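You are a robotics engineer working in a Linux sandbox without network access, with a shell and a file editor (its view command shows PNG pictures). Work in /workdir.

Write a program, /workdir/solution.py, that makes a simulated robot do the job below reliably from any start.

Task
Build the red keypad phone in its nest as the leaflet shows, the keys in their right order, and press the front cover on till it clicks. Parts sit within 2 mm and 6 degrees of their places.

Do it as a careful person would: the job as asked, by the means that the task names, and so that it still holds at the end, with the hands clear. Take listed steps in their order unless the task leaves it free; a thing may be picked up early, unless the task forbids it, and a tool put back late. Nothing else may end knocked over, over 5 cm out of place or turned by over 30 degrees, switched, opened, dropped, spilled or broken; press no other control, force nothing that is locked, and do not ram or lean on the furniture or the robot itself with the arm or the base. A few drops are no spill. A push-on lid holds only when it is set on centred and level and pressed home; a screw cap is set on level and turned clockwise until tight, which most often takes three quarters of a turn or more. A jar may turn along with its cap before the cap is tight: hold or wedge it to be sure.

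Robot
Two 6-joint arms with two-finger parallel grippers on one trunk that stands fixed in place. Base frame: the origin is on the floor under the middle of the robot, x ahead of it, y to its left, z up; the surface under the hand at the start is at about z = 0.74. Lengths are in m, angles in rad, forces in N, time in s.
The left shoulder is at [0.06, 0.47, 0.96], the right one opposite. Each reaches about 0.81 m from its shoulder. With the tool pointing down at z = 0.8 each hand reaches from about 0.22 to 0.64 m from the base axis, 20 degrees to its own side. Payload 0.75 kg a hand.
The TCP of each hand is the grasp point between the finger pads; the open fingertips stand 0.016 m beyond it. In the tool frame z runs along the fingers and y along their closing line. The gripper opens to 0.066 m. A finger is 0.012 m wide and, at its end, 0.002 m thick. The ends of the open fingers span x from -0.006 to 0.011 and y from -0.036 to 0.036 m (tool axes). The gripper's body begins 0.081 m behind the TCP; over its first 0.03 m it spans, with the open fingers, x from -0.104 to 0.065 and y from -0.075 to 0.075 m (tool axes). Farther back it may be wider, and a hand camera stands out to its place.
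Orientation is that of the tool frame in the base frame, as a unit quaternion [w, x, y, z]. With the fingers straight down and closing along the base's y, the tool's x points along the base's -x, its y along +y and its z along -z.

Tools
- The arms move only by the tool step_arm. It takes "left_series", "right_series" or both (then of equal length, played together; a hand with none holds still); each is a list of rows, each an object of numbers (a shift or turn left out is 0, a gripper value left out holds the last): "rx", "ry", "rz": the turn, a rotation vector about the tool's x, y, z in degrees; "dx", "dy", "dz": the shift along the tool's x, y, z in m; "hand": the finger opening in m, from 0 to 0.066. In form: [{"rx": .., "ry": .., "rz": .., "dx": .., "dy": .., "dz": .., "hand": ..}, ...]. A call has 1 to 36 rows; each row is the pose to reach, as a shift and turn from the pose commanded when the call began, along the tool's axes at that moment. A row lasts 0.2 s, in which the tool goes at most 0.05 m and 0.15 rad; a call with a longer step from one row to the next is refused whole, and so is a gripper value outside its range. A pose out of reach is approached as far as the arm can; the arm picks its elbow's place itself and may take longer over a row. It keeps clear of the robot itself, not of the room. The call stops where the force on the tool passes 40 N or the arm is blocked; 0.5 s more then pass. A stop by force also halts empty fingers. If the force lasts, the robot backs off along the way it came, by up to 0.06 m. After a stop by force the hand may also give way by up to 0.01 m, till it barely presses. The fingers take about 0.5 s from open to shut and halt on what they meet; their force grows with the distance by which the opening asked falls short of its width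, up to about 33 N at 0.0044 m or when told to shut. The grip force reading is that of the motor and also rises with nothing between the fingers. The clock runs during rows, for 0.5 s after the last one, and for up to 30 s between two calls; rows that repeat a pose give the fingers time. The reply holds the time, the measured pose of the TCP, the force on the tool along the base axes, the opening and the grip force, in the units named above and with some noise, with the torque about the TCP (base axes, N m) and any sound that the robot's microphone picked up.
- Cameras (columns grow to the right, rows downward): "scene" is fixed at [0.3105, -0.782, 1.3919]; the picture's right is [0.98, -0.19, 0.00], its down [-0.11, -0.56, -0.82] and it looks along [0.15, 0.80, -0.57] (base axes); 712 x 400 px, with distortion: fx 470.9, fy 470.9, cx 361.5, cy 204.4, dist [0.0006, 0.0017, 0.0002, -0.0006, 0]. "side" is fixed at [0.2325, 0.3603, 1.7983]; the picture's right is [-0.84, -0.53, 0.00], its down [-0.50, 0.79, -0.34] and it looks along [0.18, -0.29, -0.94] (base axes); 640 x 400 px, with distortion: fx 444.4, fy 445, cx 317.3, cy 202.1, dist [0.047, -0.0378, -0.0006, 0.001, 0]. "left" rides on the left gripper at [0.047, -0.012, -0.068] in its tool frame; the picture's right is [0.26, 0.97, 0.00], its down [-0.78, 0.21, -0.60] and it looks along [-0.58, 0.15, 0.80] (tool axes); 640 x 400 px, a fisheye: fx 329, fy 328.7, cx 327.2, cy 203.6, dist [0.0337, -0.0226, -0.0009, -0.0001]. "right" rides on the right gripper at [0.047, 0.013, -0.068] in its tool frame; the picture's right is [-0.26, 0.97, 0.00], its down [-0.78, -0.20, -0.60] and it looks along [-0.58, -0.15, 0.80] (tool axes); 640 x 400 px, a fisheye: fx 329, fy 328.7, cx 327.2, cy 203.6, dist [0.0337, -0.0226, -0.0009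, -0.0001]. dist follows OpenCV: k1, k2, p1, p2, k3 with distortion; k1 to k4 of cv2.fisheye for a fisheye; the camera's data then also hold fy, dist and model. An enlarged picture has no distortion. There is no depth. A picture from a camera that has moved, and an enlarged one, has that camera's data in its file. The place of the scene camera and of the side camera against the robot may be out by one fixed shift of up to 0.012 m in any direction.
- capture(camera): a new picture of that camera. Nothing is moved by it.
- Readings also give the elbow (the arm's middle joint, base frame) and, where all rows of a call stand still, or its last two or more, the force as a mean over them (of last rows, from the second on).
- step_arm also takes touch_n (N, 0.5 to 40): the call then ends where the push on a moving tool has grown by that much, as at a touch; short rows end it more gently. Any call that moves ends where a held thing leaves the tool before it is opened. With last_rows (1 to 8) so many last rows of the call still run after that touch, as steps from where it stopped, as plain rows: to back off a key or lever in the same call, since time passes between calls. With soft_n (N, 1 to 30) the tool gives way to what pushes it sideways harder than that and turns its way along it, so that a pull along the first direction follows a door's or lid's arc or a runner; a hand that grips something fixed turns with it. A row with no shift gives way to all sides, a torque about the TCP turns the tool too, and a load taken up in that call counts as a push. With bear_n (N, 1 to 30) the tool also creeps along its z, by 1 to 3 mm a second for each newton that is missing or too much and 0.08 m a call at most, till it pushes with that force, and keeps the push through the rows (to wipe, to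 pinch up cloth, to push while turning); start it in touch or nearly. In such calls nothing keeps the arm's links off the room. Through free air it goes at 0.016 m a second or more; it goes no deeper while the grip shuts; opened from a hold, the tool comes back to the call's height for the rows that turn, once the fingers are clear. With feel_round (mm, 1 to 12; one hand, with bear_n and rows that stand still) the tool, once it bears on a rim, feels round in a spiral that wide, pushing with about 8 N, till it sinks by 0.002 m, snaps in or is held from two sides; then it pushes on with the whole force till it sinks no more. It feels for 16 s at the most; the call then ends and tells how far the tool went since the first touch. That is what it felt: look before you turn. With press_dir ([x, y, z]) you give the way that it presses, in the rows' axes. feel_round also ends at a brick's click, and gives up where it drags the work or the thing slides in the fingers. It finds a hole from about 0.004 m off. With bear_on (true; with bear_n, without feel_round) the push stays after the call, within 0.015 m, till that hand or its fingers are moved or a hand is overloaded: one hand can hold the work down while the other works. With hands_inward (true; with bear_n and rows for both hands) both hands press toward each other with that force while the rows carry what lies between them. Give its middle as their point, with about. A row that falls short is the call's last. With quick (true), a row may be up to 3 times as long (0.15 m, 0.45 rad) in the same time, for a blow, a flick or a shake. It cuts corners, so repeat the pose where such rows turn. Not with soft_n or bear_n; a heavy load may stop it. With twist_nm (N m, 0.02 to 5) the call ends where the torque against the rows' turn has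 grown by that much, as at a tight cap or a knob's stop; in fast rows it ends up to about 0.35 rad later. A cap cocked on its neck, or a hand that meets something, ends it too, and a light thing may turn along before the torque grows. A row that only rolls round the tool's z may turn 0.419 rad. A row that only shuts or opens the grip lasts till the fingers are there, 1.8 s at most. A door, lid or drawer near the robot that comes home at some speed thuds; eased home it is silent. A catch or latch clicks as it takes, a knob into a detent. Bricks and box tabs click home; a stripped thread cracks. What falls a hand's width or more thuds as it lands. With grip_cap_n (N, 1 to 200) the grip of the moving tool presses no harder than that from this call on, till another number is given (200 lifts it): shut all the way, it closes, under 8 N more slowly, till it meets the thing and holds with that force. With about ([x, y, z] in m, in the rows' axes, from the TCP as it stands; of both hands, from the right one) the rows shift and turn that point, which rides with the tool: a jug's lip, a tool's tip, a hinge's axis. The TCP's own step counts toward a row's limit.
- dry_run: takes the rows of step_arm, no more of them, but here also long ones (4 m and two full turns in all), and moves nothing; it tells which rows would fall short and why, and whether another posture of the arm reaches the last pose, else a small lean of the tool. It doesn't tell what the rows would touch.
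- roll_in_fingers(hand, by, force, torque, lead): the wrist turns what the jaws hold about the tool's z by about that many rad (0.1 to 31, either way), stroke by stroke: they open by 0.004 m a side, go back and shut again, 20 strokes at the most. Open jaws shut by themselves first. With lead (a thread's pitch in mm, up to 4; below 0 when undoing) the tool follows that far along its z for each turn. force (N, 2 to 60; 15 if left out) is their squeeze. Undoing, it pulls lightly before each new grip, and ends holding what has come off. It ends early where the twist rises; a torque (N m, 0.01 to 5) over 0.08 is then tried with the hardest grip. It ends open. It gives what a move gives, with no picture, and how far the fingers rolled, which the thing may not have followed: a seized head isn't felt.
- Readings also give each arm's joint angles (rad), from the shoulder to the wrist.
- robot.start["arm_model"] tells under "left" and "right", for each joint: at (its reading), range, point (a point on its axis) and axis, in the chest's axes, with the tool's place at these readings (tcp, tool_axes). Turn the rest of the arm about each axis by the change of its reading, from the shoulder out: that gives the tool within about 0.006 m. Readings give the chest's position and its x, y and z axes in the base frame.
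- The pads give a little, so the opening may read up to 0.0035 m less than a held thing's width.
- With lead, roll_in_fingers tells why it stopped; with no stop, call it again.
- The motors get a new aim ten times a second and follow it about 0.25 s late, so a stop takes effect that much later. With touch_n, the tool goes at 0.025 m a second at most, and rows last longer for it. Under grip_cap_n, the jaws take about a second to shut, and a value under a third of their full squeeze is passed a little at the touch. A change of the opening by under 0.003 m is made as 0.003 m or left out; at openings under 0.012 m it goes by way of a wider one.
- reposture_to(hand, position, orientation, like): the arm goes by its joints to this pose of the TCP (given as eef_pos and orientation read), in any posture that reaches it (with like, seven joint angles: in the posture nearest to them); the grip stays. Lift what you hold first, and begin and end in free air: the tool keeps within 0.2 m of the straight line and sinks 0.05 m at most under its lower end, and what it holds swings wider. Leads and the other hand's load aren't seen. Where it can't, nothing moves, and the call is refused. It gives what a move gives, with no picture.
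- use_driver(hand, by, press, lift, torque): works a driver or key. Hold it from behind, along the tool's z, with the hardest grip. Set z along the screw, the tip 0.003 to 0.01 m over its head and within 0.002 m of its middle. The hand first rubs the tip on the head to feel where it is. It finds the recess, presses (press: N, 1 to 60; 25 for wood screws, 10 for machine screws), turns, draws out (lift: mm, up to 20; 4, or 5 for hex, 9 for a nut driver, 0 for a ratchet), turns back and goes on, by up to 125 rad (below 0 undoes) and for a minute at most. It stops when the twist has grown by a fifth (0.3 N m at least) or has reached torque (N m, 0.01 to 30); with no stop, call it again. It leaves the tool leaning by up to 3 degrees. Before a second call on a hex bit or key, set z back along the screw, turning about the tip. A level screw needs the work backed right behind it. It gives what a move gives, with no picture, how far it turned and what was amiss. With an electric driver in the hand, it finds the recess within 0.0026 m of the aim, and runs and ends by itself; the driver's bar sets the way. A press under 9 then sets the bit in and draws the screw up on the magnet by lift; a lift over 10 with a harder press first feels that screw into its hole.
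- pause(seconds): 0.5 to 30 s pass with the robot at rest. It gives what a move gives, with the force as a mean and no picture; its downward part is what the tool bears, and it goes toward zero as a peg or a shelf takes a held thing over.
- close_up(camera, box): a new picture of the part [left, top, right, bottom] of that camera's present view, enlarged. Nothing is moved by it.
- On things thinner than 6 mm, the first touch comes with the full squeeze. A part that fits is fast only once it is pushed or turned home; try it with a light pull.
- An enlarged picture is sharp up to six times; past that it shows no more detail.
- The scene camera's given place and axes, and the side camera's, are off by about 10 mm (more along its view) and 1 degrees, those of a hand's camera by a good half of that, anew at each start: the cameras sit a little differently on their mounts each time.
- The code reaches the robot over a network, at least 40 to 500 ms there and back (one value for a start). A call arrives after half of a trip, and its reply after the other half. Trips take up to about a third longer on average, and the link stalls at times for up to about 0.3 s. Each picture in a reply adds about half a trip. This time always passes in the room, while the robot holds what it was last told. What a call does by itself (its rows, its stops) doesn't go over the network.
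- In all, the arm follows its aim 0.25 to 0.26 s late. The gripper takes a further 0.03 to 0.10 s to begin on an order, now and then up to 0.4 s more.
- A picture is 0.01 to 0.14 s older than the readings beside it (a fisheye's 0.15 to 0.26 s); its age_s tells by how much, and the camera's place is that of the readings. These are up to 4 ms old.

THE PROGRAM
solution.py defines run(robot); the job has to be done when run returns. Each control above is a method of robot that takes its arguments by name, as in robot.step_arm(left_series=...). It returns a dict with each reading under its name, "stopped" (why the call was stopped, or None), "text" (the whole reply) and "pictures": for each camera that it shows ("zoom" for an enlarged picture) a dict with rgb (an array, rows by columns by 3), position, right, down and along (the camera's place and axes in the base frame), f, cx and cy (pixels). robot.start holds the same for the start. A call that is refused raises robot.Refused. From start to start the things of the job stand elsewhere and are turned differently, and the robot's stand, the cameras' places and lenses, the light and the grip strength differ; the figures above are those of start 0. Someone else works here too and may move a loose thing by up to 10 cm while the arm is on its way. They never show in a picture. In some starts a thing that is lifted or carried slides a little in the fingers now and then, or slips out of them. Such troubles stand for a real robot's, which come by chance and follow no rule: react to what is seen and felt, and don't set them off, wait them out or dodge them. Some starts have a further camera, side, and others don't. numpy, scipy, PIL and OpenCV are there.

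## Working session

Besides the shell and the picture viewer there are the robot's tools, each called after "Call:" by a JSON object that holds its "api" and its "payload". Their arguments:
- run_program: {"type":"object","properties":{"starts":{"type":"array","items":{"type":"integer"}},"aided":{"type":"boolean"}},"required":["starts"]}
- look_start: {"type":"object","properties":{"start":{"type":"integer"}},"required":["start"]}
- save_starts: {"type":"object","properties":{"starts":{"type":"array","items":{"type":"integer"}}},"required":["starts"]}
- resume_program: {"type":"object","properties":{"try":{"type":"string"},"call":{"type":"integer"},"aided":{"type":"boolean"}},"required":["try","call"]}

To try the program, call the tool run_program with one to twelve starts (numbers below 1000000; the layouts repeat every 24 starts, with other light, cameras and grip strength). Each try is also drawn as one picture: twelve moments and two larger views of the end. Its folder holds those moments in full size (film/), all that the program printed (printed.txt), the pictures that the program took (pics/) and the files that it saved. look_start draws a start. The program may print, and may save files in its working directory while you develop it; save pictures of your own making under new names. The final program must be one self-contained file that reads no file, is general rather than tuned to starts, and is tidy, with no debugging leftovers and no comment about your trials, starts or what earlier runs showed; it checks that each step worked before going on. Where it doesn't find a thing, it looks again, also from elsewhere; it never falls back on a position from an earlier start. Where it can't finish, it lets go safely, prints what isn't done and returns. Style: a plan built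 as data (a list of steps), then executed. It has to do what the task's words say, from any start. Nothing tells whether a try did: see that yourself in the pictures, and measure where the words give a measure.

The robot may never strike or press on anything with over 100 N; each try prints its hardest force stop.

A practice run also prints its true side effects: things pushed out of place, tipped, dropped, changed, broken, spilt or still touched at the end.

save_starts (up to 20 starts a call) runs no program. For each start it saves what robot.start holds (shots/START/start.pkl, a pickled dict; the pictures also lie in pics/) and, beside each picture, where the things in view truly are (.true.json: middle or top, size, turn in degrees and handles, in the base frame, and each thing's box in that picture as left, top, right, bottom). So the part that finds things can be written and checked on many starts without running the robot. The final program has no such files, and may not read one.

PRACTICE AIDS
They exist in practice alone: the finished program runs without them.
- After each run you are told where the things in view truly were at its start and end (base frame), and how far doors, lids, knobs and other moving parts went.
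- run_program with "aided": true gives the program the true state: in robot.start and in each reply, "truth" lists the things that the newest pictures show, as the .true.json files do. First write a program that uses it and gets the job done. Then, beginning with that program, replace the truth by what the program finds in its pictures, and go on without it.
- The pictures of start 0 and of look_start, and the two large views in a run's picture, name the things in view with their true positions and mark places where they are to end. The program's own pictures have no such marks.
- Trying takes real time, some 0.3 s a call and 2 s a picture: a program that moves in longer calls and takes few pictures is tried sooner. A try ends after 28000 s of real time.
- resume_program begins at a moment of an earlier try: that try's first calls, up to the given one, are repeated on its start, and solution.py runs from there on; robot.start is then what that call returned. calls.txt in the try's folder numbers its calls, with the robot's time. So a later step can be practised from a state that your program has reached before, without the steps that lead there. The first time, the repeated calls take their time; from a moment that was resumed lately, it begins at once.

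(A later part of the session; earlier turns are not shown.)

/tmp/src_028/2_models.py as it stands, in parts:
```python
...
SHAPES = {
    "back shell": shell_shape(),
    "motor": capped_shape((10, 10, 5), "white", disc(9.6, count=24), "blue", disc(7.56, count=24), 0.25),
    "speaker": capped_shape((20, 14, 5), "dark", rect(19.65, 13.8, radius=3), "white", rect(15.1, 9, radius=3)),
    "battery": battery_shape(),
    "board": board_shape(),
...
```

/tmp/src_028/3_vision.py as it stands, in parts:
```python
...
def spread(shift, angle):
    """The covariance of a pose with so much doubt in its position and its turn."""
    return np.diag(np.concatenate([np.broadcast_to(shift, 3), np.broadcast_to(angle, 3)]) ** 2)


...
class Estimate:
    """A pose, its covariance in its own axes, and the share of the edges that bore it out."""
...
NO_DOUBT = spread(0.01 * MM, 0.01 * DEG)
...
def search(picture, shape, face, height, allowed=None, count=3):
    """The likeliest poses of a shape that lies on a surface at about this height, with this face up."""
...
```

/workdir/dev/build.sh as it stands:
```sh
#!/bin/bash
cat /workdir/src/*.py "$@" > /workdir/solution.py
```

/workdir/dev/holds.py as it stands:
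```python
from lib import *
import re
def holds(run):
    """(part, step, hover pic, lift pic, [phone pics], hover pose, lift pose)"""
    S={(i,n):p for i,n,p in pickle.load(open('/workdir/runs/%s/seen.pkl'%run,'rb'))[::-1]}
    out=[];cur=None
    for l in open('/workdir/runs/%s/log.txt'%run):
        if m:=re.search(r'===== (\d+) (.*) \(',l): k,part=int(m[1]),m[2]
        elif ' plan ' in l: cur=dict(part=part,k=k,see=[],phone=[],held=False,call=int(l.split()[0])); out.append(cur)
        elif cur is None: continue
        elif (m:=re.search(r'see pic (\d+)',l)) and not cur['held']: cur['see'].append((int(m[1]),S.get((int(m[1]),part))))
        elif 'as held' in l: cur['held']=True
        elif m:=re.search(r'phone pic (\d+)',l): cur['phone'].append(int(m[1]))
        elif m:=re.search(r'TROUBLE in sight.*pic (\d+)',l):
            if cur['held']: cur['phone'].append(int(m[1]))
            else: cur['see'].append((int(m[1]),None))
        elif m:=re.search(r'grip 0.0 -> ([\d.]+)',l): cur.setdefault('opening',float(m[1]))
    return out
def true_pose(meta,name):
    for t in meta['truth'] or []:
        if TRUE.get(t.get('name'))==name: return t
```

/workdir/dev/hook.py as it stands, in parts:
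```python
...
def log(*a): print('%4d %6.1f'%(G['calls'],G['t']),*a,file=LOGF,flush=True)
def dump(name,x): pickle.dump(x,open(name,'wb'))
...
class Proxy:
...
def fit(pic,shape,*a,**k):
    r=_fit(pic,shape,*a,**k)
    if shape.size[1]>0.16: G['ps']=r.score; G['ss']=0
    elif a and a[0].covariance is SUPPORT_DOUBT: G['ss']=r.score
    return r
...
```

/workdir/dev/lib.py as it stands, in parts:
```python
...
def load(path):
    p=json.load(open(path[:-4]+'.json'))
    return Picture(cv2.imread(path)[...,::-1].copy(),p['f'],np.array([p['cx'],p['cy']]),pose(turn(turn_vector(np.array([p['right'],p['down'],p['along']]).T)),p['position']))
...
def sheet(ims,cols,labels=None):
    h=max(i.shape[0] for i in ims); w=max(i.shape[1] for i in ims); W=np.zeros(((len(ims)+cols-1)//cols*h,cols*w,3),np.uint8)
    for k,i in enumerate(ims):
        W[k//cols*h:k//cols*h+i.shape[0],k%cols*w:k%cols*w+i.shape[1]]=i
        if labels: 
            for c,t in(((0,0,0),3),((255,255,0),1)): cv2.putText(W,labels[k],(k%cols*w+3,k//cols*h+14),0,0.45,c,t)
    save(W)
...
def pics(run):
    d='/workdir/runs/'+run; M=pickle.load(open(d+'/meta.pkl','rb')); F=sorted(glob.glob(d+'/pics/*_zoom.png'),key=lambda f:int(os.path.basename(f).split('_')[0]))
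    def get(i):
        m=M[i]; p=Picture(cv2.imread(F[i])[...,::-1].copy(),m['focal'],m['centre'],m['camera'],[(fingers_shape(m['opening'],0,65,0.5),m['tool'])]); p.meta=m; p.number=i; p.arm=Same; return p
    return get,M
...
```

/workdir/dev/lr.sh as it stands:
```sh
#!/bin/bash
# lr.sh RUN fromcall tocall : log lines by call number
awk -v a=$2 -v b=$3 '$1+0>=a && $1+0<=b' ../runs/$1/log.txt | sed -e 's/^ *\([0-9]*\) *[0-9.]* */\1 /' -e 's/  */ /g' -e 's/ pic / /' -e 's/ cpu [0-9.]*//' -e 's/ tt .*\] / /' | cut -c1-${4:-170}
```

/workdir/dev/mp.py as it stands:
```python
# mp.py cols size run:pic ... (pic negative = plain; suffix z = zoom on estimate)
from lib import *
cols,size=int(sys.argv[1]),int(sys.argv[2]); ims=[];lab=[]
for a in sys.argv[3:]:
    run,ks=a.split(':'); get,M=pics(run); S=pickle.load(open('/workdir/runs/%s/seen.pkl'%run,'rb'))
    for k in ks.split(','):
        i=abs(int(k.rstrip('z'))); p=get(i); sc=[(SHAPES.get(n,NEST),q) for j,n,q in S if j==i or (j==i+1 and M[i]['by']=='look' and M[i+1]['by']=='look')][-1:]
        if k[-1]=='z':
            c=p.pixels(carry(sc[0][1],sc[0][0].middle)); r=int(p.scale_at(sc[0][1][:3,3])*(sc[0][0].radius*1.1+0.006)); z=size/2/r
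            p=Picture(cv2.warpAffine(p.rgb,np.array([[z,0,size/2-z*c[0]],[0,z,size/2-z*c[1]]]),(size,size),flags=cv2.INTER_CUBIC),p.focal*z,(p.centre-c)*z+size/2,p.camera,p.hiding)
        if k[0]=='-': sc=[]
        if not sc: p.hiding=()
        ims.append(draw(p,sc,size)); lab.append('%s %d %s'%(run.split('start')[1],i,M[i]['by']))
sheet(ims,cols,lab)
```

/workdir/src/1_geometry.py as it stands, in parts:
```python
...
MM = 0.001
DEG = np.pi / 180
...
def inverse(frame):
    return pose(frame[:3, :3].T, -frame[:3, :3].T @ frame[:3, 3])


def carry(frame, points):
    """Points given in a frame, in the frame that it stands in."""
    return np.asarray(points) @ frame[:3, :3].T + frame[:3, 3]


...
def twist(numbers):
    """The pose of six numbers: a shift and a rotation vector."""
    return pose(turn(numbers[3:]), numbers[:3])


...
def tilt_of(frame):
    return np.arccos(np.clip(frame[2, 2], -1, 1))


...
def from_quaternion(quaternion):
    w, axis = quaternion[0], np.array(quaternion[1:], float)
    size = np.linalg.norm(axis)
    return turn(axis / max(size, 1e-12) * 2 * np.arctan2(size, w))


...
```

```bash
cd /workdir/dev && export OMP_NUM_THREADS=1 OPENBLAS_NUM_THREADS=1; python - <<'E'
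from lib import *
get,M=pics('029_start11')
sheet([cv2.resize(get(i).rgb,(450,450)) for i in range(3)],3)
E
grep ' r ' ../runs/028_start6/calls.log | awk '$1>=869 && $1<=1000' | awk 'NR%6==0 || $4=="go"' | sed -e 's/tip.*//' -e 's/  */ /g' | cut -c1-130 | head -30; ./lr.sh 028_start6 885 1003 | grep -E 'settle|phone|!!' | cut -c1-130
cat > x6.py <<'E'
def run(robot):
    robot=Proxy(robot)
    r=robot.step_arm(left_series=[{'hand':0}]*2,grip_cap_n=14); print(r['stopped'],r['left_opening'],r['left_grasp_force'],r['left_force'],r['left_eef_pos'],r['time'])
E
./build.sh hook.py x6.py
```

```text
 874 1601.2 r grip n2 aim [52.71, 60.31, 45.06, -17.2, 52.32, -114.95] r-a [-0.11, 1.64, -0.38, 0.35, 0.59, -0.31] 
 877 1610.4 r go n23 aim [-15.33, -32.94, 129.07, 1.59, 75.83, -85.67] r-a [0.16, 1.04, -0.13, -0.11, -0.3, -0.28] 
 885 1633.1 r go n17 aim [44.92, 33.79, 91.61, 3.54, 45.18, 88.8] r-a [-0.15, 0.43, 0.56, 0.06, 0.62, -0.33] 
 888 1641.0 r go n25 aim [43.62, 29.95, 96.34, -0.38, 40.3, -103.23] r-a [0.18, 2.37, 0.03, -0.03, 0.15, 0.23] 
 891 1648.6 r go n6 aim [56.8, 34.03, 104.06, -55.27, 36.07, -75.67] r-a [-0.1, 0.16, -0.08, 0.71, 0.24, -0.23] 
 899 1658.0 r settle n1 aim [56.63, 37.11, 103.64, -60.47, 34.23, -69.5] r-a [0.09, 1.48, -0.18, 0.25, 0.13, 0.03] 
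 904 1667.4 r go n14 aim [58.0, 61.41, 42.95, -34.15, 59.74, -106.31] r-a [0.24, 0.48, 0.65, 0.18, 0.78, -0.11] 
 909 1676.2 r settle n1 aim [53.78, 63.55, 38.47, -16.72, 60.14, -117.56] r-a [0.12, 0.82, 0.63, 0.28, 0.1, -0.05] 
 919 1687.7 r settle n1 aim [50.91, 72.61, 18.95, -5.43, 74.53, -124.85] r-a [0.24, -2.78, 7.39, -0.45, -3.98, 0.55] 
 925 1694.2 r settle n1 aim [51.08, 73.21, 18.35, -5.34, 74.83, -124.63] r-a [-0.04, -2.81, 6.96, -0.38, -3.6, 0.25] 
 931 1700.8 r settle n1 aim [51.38, 73.41, 18.15, -5.3, 75.35, -124.62] r-a [-0.32, -3.71, 8.73, -0.6, -5.4, 0.28] 
 937 1707.3 r settle n1 aim [51.58, 73.41, 18.15, -5.01, 75.35, -124.63] r-a [-0.5, -3.8, 8.9, -0.9, -5.47, 0.32] 
 943 1713.7 r settle n1 aim [51.74, 73.41, 18.15, -5.06, 75.35, -124.65] r-a [-0.73, -3.74, 8.62, -0.43, -4.97, 0.15] 
 949 1720.1 r settle n1 aim [51.78, 73.41, 18.15, -5.14, 75.35, -124.57] r-a [-0.68, -3.46, 8.08, -0.59, -4.6, 0.06] 
 955 1726.5 r settle n1 aim [51.76, 73.41, 18.15, -4.97, 75.33, -124.54] r-a [-0.65, -2.77, 6.64, -0.79, -3.57, 0.07] 
 961 1732.9 r settle n1 aim [51.74, 73.41, 18.15, -4.76, 75.35, -124.7] r-a [-0.62, -3.92, 9.11, -1.04, -5.48, 0.29] 
 969 1742.1 r settle n1 aim [51.21, 66.53, 31.94, -7.12, 65.61, -123.62] r-a [0.16, -1.49, 4.69, -0.19, -2.9, 0.8] 
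 975 1748.4 r settle n1 aim [51.25, 67.13, 31.34, -6.93, 66.21, -123.73] r-a [0.09, -1.7, 4.48, -0.3, -2.69, 0.45] 
 981 1754.8 r settle n1 aim [51.36, 67.23, 31.24, -6.9, 66.31, -123.32] r-a [-0.02, -1.8, 4.58, -0.33, -2.79, 0.04] 
 987 1761.4 r settle n1 aim [51.49, 67.23, 31.24, -7.04, 66.31, -123.16] r-a [-0.19, -1.33, 3.55, 0.05, -1.91, 0.02] 
 993 1767.8 r settle n1 aim [51.54, 67.23, 31.24, -7.12, 66.31, -123.15] r-a [-0.23, -1.33, 3.63, 0.07, -2.33, -0.05] 
 999 1774.1 r settle n1 aim [51.6, 67.23, 31.24, -7.2, 66.31, -123.1] r-a [-0.29, -1.33, 3.63, 0.15, -2.33, -0.1] 
896 settle n 2 miss [-0.4 -0.9 -0.2 -0.3 0.1 -0.2]
899 settle n 2 miss [ 0.2 0.1 0.2 -0.2 -0. 0.2]
907 phone 167 (-0.56 -0.50 0.06|0.5 -1.0 0.2) 0.53 0.44 part off (2.35 1.49 7.60|12.1 -3.9 -0.9) T[489 26 767|y-90 t0]
910 settle n 2 miss [-0.4 -0.3 -1.3 -0.1 -0.1 -0.1]
912 phone 168 (-0.35 -0.31 0.15|0.6 -1.2 0.1) 0.53 0.40 part off (-0.13 0.59 5.75|2.9 1.1 0.6) T[488 29 762|y-90 t13]
914 settle n 2 miss [ 0. 0.2 -0.6 -0.1 0.1 -0.1]
916 phone 169 (-0.82 -0.37 0.46|0.5 -1.2 0.1) 0.53 0.59 part off (0.73 0.99 4.68|6.5 0.6 0.1) T[488 28 760|y-91 t16]
961 settle n 45 miss [ 1.3 1.7 1.3 -0.3 0.4 -0.2]
963 phone 170 (0.02 -0.45 0.26|0.8 0.5 -0.3) 0.56 0.64 part off (0.61 -1.37 3.51|-1.8 0.8 0.0) T[486 27 759|y-91 t22]
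999 settle n 36 miss [ 0.5 0.9 0.4 -0.2 0. -0.1]
```

View /workdir/dev/v.png

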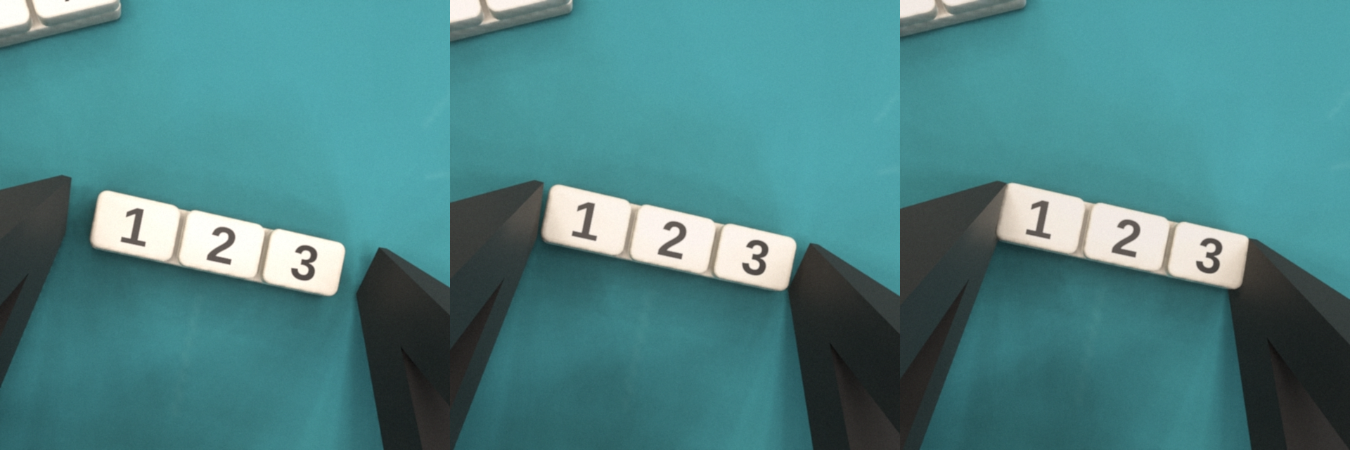

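Call:
{"api": "resume_program", "payload": {"try": "028_start11", "call": 723, "aided": true}}

```text
start 11: the program ran to its end; ended at 1214 s after 1 calls; force stops 1, the hardest at 40 N; side effects: kp keys1 on the floor; picture: runs/030_start11/film.png
truly, at the start (base frame, m): red back shell middle [0.575, 0.204, 0.746], turned -87.0 degrees; white battery middle [0.623, 0.28, 0.749], turned -91.0 degrees; ringer speaker middle [0.49, 0.282, 0.753], turned -90.0 degrees; vibration motor middle [0.49, 0.332, 0.753], turned -90.0 degrees; keypad board middle [0.583, 0.359, 0.75], turned -79.0 degrees; small display middle [0.619, -0.039, 0.751], turned -81.0 degrees; earpiece middle [0.49, 0.383, 0.753], turned -90.0 degrees; key frame middle [0.491, -0.031, 0.75], turned -106.0 degrees; call key row middle [0.6, -0.181, 0.743], turned -88.0 degrees; key row one to three middle [0.384, -0.094, 0.743], turned -113.0 degrees; key row four to six middle [0.554, -0.197, 0.743], turned -107.0 degrees; key row seven to nine middle [0.606, -0.106, 0.751], turned -89.0 degrees; star key row middle [0.426, -0.066, 0.743], turned -85.0 degrees; red front cover middle [0.52, -0.321, 0.744], turned -115.0 degrees
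truly, at the end (base frame, m): red back shell middle [0.537, 0.077, 0.756], turned -90.0 degrees; keypad board middle [0.535, 0.077, 0.759], turned -90.0 degrees; small display middle [0.563, 0.077, 0.76], turned -90.0 degrees; key frame middle [0.508, 0.077, 0.76], turned -90.0 degrees; call key row middle [0.533, 0.077, 0.762], turned -91.0 degrees; key row one to three middle [0.14, -0.724, 0.204], turned 30.0 degrees; key row four to six middle [0.554, -0.197, 0.743], turned -107.0 degrees; key row seven to nine middle [0.606, -0.106, 0.751], turned -89.0 degrees; star key row middle [0.426, -0.066, 0.743], turned -85.0 degrees; red front cover middle [0.52, -0.321, 0.744], turned -115.0 degrees; stubby screwdriver middle [0.33, -0.757, 0.756], turned -86.0 degrees; jaw screw middle [0.42, -0.745, 0.755], turned -90.0 degrees; jaw screw middle [0.42, -0.781, 0.755], turned -90.0 degrees; leaflet middle [0.769, 0.057, 0.873], turned -91.0 degrees; blue holder jaw middle [0.525, -0.768, 0.748], turned 180.0 degrees
stopped in row 1 (left hand): the force on the tool passed its limit at 40 N (the readings are from after the stop); the commanded pose is now the measured one 0.0398 0.0 [-0.4, 0.5, 0.9] [0.3678, -0.0986, 0.7626] 1213.8
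```

```bash
cd /workdir/dev && cat > x6.py <<'E'
def run(robot):
    robot=Proxy(robot); rng=np.random.default_rng(0)
    def close(kind):
        if kind=='slow':
            r=robot.step_arm(left_series=[{'hand':0}]*2,grip_cap_n=6)
            if r['stopped']: return r
            print('(%.1f %.1f)'%(r['left_opening']*1e3,r['left_grasp_force']),end='')
        return robot.step_arm(left_series=[{'hand':0}]*2,grip_cap_n=14)
    for kind in ['slow']*25+['fast']*40:
        t=G['t']; r=close(kind); print(kind[0],'%.1f %.1f %.1fs'%(r['left_opening']*1e3,r['left_grasp_force'],r['time']-t),end='; ')
        if r['stopped'] or r['left_opening']<0.035: print('STOP',r['stopped']); return
        robot.step_arm(left_series=[{'hand':0.051}]*2)
        robot.step_arm(left_series=[{'dy':0.0025*(-1)**(G['calls']//3 if kind=='fast' else G['calls']//4)}]*2)
E
./build.sh hook.py x6.py
```

```text
(no output)
```

Call:
{"api": "resume_program", "payload": {"try": "028_start11", "call": 723, "aided": true}}

```text
start 11: the program ran to its end; ended at 1300 s after 62 calls; force stops 0; side effects: kp keys1 is still touched; picture: runs/031_start11/film.png
truly, at the start (base frame, m): red back shell middle [0.575, 0.204, 0.746], turned -87.0 degrees; white battery middle [0.623, 0.28, 0.749], turned -91.0 degrees; ringer speaker middle [0.49, 0.282, 0.753], turned -90.0 degrees; vibration motor middle [0.49, 0.332, 0.753], turned -90.0 degrees; keypad board middle [0.583, 0.359, 0.75], turned -79.0 degrees; small display middle [0.619, -0.039, 0.751], turned -81.0 degrees; earpiece middle [0.49, 0.383, 0.753], turned -90.0 degrees; key frame middle [0.491, -0.031, 0.75], turned -106.0 degrees; call key row middle [0.6, -0.181, 0.743], turned -88.0 degrees; key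 row one to three middle [0.384, -0.094, 0.743], turned -113.0 degrees; key row four to six middle [0.554, -0.197, 0.743], turned -107.0 degrees; key row seven to nine middle [0.606, -0.106, 0.751], turned -89.0 degrees; star key row middle [0.426, -0.066, 0.743], turned -85.0 degrees; red front cover middle [0.52, -0.321, 0.744], turned -115.0 degrees
truly, at the end (base frame, m): red back shell middle [0.537, 0.077, 0.756], turned -90.0 degrees; keypad board middle [0.535, 0.077, 0.759], turned -90.0 degrees; small display middle [0.563, 0.077, 0.76], turned -90.0 degrees; key frame middle [0.508, 0.077, 0.76], turned -90.0 degrees; call key row middle [0.533, 0.077, 0.762], turned -91.0 degrees; key row one to three middle [0.397, -0.083, 0.743], turned -128.0 degrees; key row four to six middle [0.554, -0.197, 0.743], turned -107.0 degrees; key row seven to nine middle [0.606, -0.106, 0.751], turned -89.0 degrees; star key row middle [0.426, -0.066, 0.743], turned -85.0 degrees; red front cover middle [0.52, -0.321, 0.744], turned -115.0 degrees; stubby screwdriver middle [0.33, -0.757, 0.756], turned -86.0 degrees; jaw screw middle [0.42, -0.745, 0.755], turned -90.0 degrees; jaw screw middle [0.42, -0.781, 0.755], turned -90.0 degrees; leaflet middle [0.769, 0.057, 0.873], turned -91.0 degrees; blue holder jaw middle [0.525, -0.768, 0.748], turned 180.0 degrees
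(40.6 4.7)s 40.2 11.4 1215.6s; (40.6 6.8)s 40.2 12.3 3.6s; (40.6 4.4)s 40.2 11.5 2.8s; (40.6 4.4)s 40.2 12.1 2.8s; (40.6 7.2)s 40.2 12.7 3.1s; (40.6 7.2)s 40.2 13.0 3.1s; (40.6 5.1)s 40.2 11.5 2.9s; (40.6 4.6)s 40.2 12.1 3.1s; (40.6 4.2)s 40.2 12.0 3.1s; (40.6 7.1)s 40.2 11.9 3.1s; (40.6 4.9)s 40.2 11.4 3.1s; (40.6 7.6)s 40.2 11.7 3.0s; (40.6 7.1)s 40.2 12.3 3.0s; (40.6 4.7)s 40.2 12.0 3.1s; (40.6 7.7)s 40.2 12.2 3.1s; (0.0 4.3)s 0.0 4.9 5.3s; STOP None
```

```bash
cd /workdir/dev && cat > x6.py <<'E'
def run(robot):
    robot=Proxy(robot); r=robot.pause(seconds=0.5); home=np.array(r['left_eef_pos'])
    R=from_quaternion(r['left_orientation'])
    for i in range(40):
        r=robot.step_arm(left_series=[{'hand':0}]*2,grip_cap_n=14); print('%.1f %.0f'%(r['left_opening']*1e3,r['left_grasp_force']),end='; ')
        if r['stopped'] or r['left_opening']<0.035: print('STOP',i,r['stopped'],(np.array(r['left_eef_pos'])-home)@R*1e3); return
        r=robot.step_arm(left_series=[{'hand':0.051}]*2)
        d=np.clip(0.6*(home+R[:,1]*0.0015*(-1)**i-r['left_eef_pos'])@R,-0.002,0.002)
        robot.step_arm(left_series=[dict(zip(('dx','dy','dz'),d.tolist()))]*2)
E
./build.sh hook.py x6.py
```

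```text
(no output)
```

Call:
{"api": "resume_program", "payload": {"try": "028_start11", "call": 723, "aided": true}}

```text
start 11: the program ran to its end; ended at 1382 s after 121 calls; force stops 0; side effects: none; picture: runs/032_start11/film.png
truly, at the start (base frame, m): red back shell middle [0.575, 0.204, 0.746], turned -87.0 degrees; white battery middle [0.623, 0.28, 0.749], turned -91.0 degrees; ringer speaker middle [0.49, 0.282, 0.753], turned -90.0 degrees; vibration motor middle [0.49, 0.332, 0.753], turned -90.0 degrees; keypad board middle [0.583, 0.359, 0.75], turned -79.0 degrees; small display middle [0.619, -0.039, 0.751], turned -81.0 degrees; earpiece middle [0.49, 0.383, 0.753], turned -90.0 degrees; key frame middle [0.491, -0.031, 0.75], turned -106.0 degrees; call key row middle [0.6, -0.181, 0.743], turned -88.0 degrees; key row one to three middle [0.384, -0.094, 0.743], turned -113.0 degrees; key row four to six middle [0.554, -0.197, 0.743], turned -107.0 degrees; key row seven to nine middle [0.606, -0.106, 0.751], turned -89.0 degrees; star key row middle [0.426, -0.066, 0.743], turned -85.0 degrees; red front cover middle [0.52, -0.321, 0.744], turned -115.0 degrees
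truly, at the end (base frame, m): red back shell middle [0.537, 0.077, 0.756], turned -90.0 degrees; keypad board middle [0.535, 0.077, 0.759], turned -90.0 degrees; small display middle [0.563, 0.077, 0.76], turned -90.0 degrees; key frame middle [0.508, 0.077, 0.76], turned -90.0 degrees; call key row middle [0.533, 0.077, 0.762], turned -91.0 degrees; key row one to three middle [0.388, -0.096, 0.743], turned -113.0 degrees; key row four to six middle [0.554, -0.197, 0.743], turned -107.0 degrees; key row seven to nine middle [0.606, -0.106, 0.751], turned -89.0 degrees; star key row middle [0.426, -0.066, 0.743], turned -85.0 degrees; red front cover middle [0.52, -0.321, 0.744], turned -115.0 degrees; stubby screwdriver middle [0.33, -0.757, 0.756], turned -86.0 degrees; jaw screw middle [0.42, -0.745, 0.755], turned -90.0 degrees; jaw screw middle [0.42, -0.781, 0.755], turned -90.0 degrees; leaflet middle [0.769, 0.057, 0.873], turned -91.0 degrees; blue holder jaw middle [0.525, -0.768, 0.748], turned 180.0 degrees
40.2 12; 40.2 12; 40.2 12; 40.2 12; 40.2 12; 40.2 12; 40.2 12; 40.2 12; 40.2 12; 40.2 12; 40.2 12; 40.2 12; 40.2 11; 40.2 13; 40.2 12; 40.2 12; 40.2 13; 40.2 12; 40.2 12; 40.2 12; 40.2 12; 40.2 12; 40.2 12; 40.2 12; 40.2 12; 40.2 12; 40.2 12; 40.2 12; 40.2 12; 40.2 12; 40.2 11; 40.2 12; 40.2 12; 40.2 12; 40.2 12; 40.2 12; 40.2 13; 40.2 12; 40.2 12; 40.2 12;
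```

```bash
cd /workdir/dev && export OMP_NUM_THREADS=1 OPENBLAS_NUM_THREADS=1
cat > h2.py <<'E'
from holds import *
res=[]
for s in sys.argv[1:]:
    run='028_start'+s; get,M=pics(run); L=open('/workdir/runs/%s/log.txt'%run).read()
    for h in holds(run):
        if len(h['see'])<2 or h['see'][1][1] is None: continue
        name=h['part']; sh=SHAPES[name]; (i0,p0),(i,pl)=h['see'][:2]
        d=np.array([float(x) for x in re.search(r'see pic %d .* d \((.*?)\)'%i,L)[1].replace('|',' ').split()])*np.repeat([MM,DEG],3)
        g=pl@inverse(twist(d)); plan=re.search(r'\n *%d +[\d.]+ +plan (\S+)'%h['call'],L)[1]
        T0,T1=true_pose(M[i0],name),true_pose(M[i],name)
        if not(T0 and T1): continue
        p=get(i); out=[]
        for pr in [NO_DOUBT,spread(0.5*MM,0.8*DEG),spread(1.0*MM,0.8*DEG),spread(1.0*MM,1.5*DEG),spread(1.2*MM,3*DEG)]:
            e=fit(p,sh,Estimate(g,pr),(),NO_DOUBT,start=Estimate(g,spread(1.5*MM,2*DEG)))
            dz=(carry(e.pose,sh.middle)-carry(p0,sh.middle))-(np.array(T1['centre'])-T0['centre'])
            out.append([*(dz*1e3),tilt_of(e.pose)/DEG-T1['tilt'],e.score])
        res.append((s,name,i,plan,T0['tilt'],np.array(out)))
pickle.dump(res,open('/tmp/h2_%s.pkl'%sys.argv[1],'wb'))
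E
(python h2.py 0 1 2 3 4 5 & python h2.py 6 7 8 9 10 11; wait); python - <<'E'
import pickle,numpy as np
np.set_printoptions(linewidth=200,suppress=True,precision=2)
R=pickle.load(open('/tmp/h2_0.pkl','rb'))+pickle.load(open('/tmp/h2_6.pkl','rb'))
cls=lambda n:'row' if 'row' in n else 'small' if n in('motor','speaker','earpiece') else 'big'
for c in('row','small','big'):
  for kind in('flat','tilted','askew'):
    a=np.array([r[5] for r in R if cls(r[1])==c and kind==('askew' if '~' in r[3] else 'flat' if r[4]<3 else 'tilted')])
    if len(a): print(c,kind,len(a),'\n  xy',np.sqrt((a[:,:,:2]**2).sum(2).mean(0)),'z mean',a[:,:,2].mean(0),'sd',a[:,:,2].std(0),'\n  tilt',np.sqrt((a[:,:,3]**2).mean(0)),'score',a[:,:,4].mean(0),'min',a[:,:,4].min(0))
E
```

```text
row flat 37 
  xy [0.87 0.73 0.77 0.77 0.79] z mean [0.2  0.43 0.64 0.69 0.73] sd [4.61 4.59 4.61 4.61 4.62] 
  tilt [29.5  29.52 29.56 29.51 29.55] score [0.42 0.73 0.74 0.74 0.74] min [0.05 0.46 0.46 0.48 0.49]
row tilted 8 
  xy [0.91 0.58 0.7  0.69 0.64] z mean [-0.3  -0.24 -0.02 -0.09 -0.05] sd [0.38 0.53 1.02 1.16 1.29] 
  tilt [1.86 1.36 1.39 1.46 2.08] score [0.58 0.76 0.76 0.77 0.77] min [0.25 0.55 0.58 0.61 0.64]
row askew 8 
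  xy [3.33 3.16 3.41 3.25 3.11] z mean [-0.47 -0.45 -0.37  0.01  0.21] sd [1.05 1.02 1.15 1.39 1.33] 
  tilt [7.7  7.57 7.56 7.61 6.96] score [0.11 0.18 0.2  0.4  0.5 ] min [0.01 0.01 0.07 0.07 0.06]
small flat 36 
  xy [0.9  0.86 0.78 0.78 0.79] z mean [-0.29 -0.28 -0.26 -0.27 -0.25] sd [0.52 0.52 0.54 0.55 0.56] 
  tilt [1.53 1.52 1.51 1.49 1.58] score [0.46 0.83 0.86 0.86 0.86] min [0.  0.  0.5 0.5 0.5]
small tilted 6 
  xy [0.58 0.46 0.42 0.47 0.47] z mean [-0.22 -0.07 -0.1  -0.07 -0.06] sd [0.47 0.5  0.52 0.55 0.61] 
  tilt [1.63 1.57 1.6  1.58 1.41] score [0.45 0.77 0.78 0.8  0.82] min [0.25 0.59 0.59 0.62 0.62]
big flat 50 
  xy [0.72 0.63 0.63 0.64 0.63] z mean [-0.05  0.1   0.11  0.11  0.1 ] sd [0.57 0.47 0.47 0.47 0.47] 
  tilt [0.54 0.46 0.48 0.55 0.64] score [0.56 0.85 0.85 0.85 0.85] min [0.12 0.45 0.44 0.46 0.44]
big tilted 22 
  xy [0.92 0.73 0.72 0.73 0.75] z mean [-0.2   0.03  0.17  0.12  0.18] sd [0.87 0.8  0.51 0.64 0.51] 
  tilt [3.42 3.3  2.97 2.47 0.69] score [0.51 0.8  0.8  0.8  0.82] min [0.17 0.24 0.27 0.28 0.69]
big askew 4 
  xy [5.15 4.75 4.18 4.12 3.14] z mean [-0.04  0.35  0.52  0.47  0.55] sd [0.25 0.4  0.38 0.31 0.17] 
  tilt [4.68 4.55 4.5  4.64 3.13] score [0.17 0.36 0.37 0.37 0.49] min [0.01 0.01 0.03 0.03 0.04]
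```

```bash
cd /workdir/dev && python - <<'E'
import pickle,numpy as np
np.set_printoptions(linewidth=200,suppress=True,precision=2)
R=pickle.load(open('/tmp/h2_0.pkl','rb'))+pickle.load(open('/tmp/h2_6.pkl','rb'))
for c in('call row','row '):
    a=np.array([r[5] for r in R if r[1].startswith(c) and '~' not in r[3] and r[4]<3 and abs(r[5][0,3])<30])
    print(c,len(a),'z mean',a[:,:,2].mean(0),'sd',a[:,:,2].std(0),'\n  tilt',np.sqrt((a[:,:,3]**2).mean(0)),'max',np.abs(a[:,:,3]).max(0))
for r in R:
    a=r[5]
    if '~' not in r[3] and a[1:,4].max()-a[1,4]>0.06: print(r[:5],a[:,4],'z',a[:,2],'tilt',a[:,3].round(0))
E
```

```text
call row 10 z mean [-0.52 -0.29 -0.18 -0.17 -0.16] sd [0.35 0.36 0.43 0.4  0.42] 
  tilt [0.8  0.96 1.03 1.28 1.71] max [1.43 1.62 1.59 2.19 3.1 ]
row  26 z mean [-0.58 -0.35 -0.09 -0.02  0.02] sd [0.42 0.5  0.89 0.99 1.12] 
  tilt [1.21 1.15 1.17 1.25 1.76] max [4.09 3.89 3.97 4.27 4.47]
('5', 'motor', 63, 'l>seat', 0) [0.   0.   0.87 0.87 0.88] z [-0.58 -0.58  0.68  0.71  0.72] tilt [1. 1. 1. 1. 1.]
('5', 'earpiece', 95, 'l>seat', 0) [0.74 0.7  0.79 0.72 0.76] z [0.48 0.53 0.54 0.46 0.35] tilt [1. 1. 1. 1. 1.]
('5', 'row 123', 131, 'r>top', 0) [0.43 0.54 0.59 0.61 0.6 ] z [-0.8  -0.07  1.52  1.72  2.36] tilt [ 0.  0. -0. -1.  1.]
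('5', 'row 789', 165, 'l>seat', 0) [0.28 0.46 0.6  0.62 0.59] z [-0.94 -0.34  1.69  2.24  2.77] tilt [0. 0. 0. 1. 4.]
('5', 'row *0#', 173, 'r>top', 0) [0.28 0.58 0.64 0.61 0.68] z [-0.8  -0.33  1.54  2.16  2.41] tilt [0. 0. 0. 2. 4.]
('7', 'board', 79, 'lL>seat', 17) [0.17 0.24 0.27 0.28 0.79] z [-3.56 -2.99 -0.61 -1.74 -0.47] tilt [16. 15. 14. 11. -0.]
('9', 'row *0#', 170, 'r>seat', 23) [0.25 0.55 0.58 0.61 0.64] z [0.42 0.85 2.32 2.72 3.17] tilt [0. 0. 1. 2. 4.]
('9', 'row *0#', 198, 'l>seat', 0) [0.31 0.69 0.74 0.76 0.77] z [0.   0.57 0.9  0.89 1.08] tilt [1. 1. 1. 2. 2.]
('10', 'earpiece', 90, 'l>foot', 163) [0.26 0.61 0.63 0.72 0.78] z [-0.72 -0.3  -0.21 -0.21 -0.32] tilt [3. 2. 3. 2. 1.]
```

```bash
cd /workdir/dev && export OMP_NUM_THREADS=1 OPENBLAS_NUM_THREADS=1; ./lr.sh 028_start7 417 500 | grep -v -E '^[0-9]* > |settle' | cut -c1-140; ./lr.sh 028_start8 192 243 | grep -v -E '^[0-9]* > |settle' | cut -c1-140;  ./lr.sh 028_start1 440 450 | grep -v -E '^[0-9]* > |settle' | cut -c1-140; python mp.py 4 400 028_start7:-96,-98,-99,-101 028_start8:61,-63 028_start1:100,-101
```

```text
417 inspect display True 93 [633.3 -94.3 750.2|y-100.1 t0.5] 0.76 T[629 -100 751|y-101 t0]
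417 plan r~>top c20.4 w34 o48 lean33 tip[13. 0.3 -1.8] tool tilt 22 [349.6 -69.8 745.3|y150.0 t13.6]
420 see 94 [633.2 -94.3 749.4|y-100.1 t0.6] 0.94 d (0.09 -0.12 -0.81|-0.1 0.1 0.1) T[629 -100 751|y-101 t0]
426 land short -0.9 miss [ 1.2 0.8 0.9 0.4 -0.5 -0.3] q [63.2 50.3]
427 grip 0.0 -> 33.6 F 12.8
428 !! step_arm stopped in row 4 (right hand): the held thing left the tool; the commanded pose is now the measured one {'stopped in row 4 (
428 TROUBLE in pick Stopped the right arm stopped: stopped in row 4 (right hand): the held thing left the tool; the commanded pose is now th
429 grip 0.0 -> 0.0 F 9.0
430 grip 38.9 -> 39.1 F 0.1
439 inspect display True 96 [632.1 -100.3 747.6|y-89.3 t24.6] 0.73 T[627 -106 740|y-90 t25]
439 plan r>top c18.2 w42 o49 lean25 tip[0. 2.2 3.4] tool tilt 25 [360.0 -20.0 740.3|y-90.0 t0.0]
443 see 97 [632.2 -100.4 747.3|y-89.2 t24.9] 0.93 d (0.23 0.11 -0.24|0.2 0.2 0.0) T[627 -106 740|y-90 t25]
447 land short 0.9 miss [-0.6 -0.7 -0.9 0.4 -0.5 0.1] q [60.1 55.1]
448 grip 0.0 -> 41.2 F 13.4
451 see 98 [630.0 -102.6 778.4|y-89.4 t25.0] 0.78 d (-0.15 0.04 0.10|1.3 0.5 -0.3) T[625 -108 771|y-90 t24]
451 as held r>top c11.6 w42 o66 lean23 tip[0.1 2.9 3.9] tool tilt 23 [360.0 -20.0 740.3|y-90.0 t0.0] room 1.1
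452 !! step_arm stopped in row 5 (right hand): the held thing left the tool; the commanded pose is now the measured one {'stopped in row 5 (
452 TROUBLE in put_on_table Stopped the right arm stopped: stopped in row 5 (right hand): the held thing left the tool; the commanded pose i
453 grip 0.0 -> 0.0 F 17.1
454 grip 46.5 -> 46.8 F 0.0
463 inspect display False 100 [585.0 -83.7 748.6|y-90.1 t21.7] 0.78 T[584 -94 740|y-98 t180]
472 look_round display 0
192 grip 0.0 -> 8.6 F 20.2
195 see 55 [494.9 286.1 780.7|y-89.6 t1.6] 0.77 d (0.33 -0.12 0.06|0.0 0.1 0.1) T[489 283 780|y-90 t0]
195 as held l>seat c1.2 w9 o66 lean40 tip[1.4 1.1 5.1] tool tilt 40 [575.4 15.3 754.1|y-89.8 t0.1] room 2.2
196 !! step_arm stopped in row 12 (left hand): the held thing left the tool; the commanded pose is now the measured one {'stopped in row 12 
196 TROUBLE in put_in_seat Stopped the left arm stopped: stopped in row 12 (left hand): the held thing left the tool; the commanded pose is 
197 grip 0.0 -> 0.0 F 25.8
198 grip 13.9 -> 14.0 F 0.0
207 inspect motor False 57 [568.7 102.8 743.1|y-91.5 t1.4] 0.77 T[534 146 740|y-62 t180]
216 look_round motor 1
222 inspect motor True 62 [539.8 149.2 747.3|y-89.4 t177.3] 0.71 T[534 146 740|y-62 t180]
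222 plan l>far side c41.4 w10 o20 lean40 tip[ 0. -0.9 1.8] tool tilt 35 [351.2 22.1 749.1|y-30.0 t105.0]
225 TROUBLE in sight Lost the motor is not where it should be 63
233 inspect motor True 65 [540.0 148.2 746.9|y-90.4 t176.5] 0.67 T[534 146 740|y-62 t180]
233 plan l>far side c41.5 w10 o20 lean40 tip[ 0. -0.9 1.8] tool tilt 35 [351.2 22.1 749.1|y-30.0 t105.0]
236 see 66 [538.7 148.4 747.6|y-90.6 t179.2] 0.61 d (-0.15 1.23 -0.78|-1.1 -2.8 0.3) T[534 146 740|y-62 t180]
239 land short -0.5 miss [-0.1 0.4 0.5 -0.2 -0.5 0.1] q [46. 89.]
240 grip 0.0 -> 9.0 F 16.1
243 TROUBLE in sight Lost the motor is not where it should be 67
440 inspect display True 99 [665.3 -80.4 751.9|y-65.1 t22.7] 0.66 T[662 -83 740|y-66 t23]
440 plan r~>top c26.5 w42 o52 lean-65 tip[-0. -8.2 2.3] tool tilt 35 [349.2 19.6 753.6|y-60.0 t30.0]
443 see 100 [665.3 -80.7 751.9|y-65.2 t23.2] 0.55 d (0.29 -0.11 -0.04|-0.5 -0.1 -0.1) T[662 -83 740|y-66 t23]
446 grip 0.0 -> 41.2 F 13.3
449 TROUBLE in sight Lost the display is not where it should be 101
450 grip 0.0 -> 41.2 F 13.0
```

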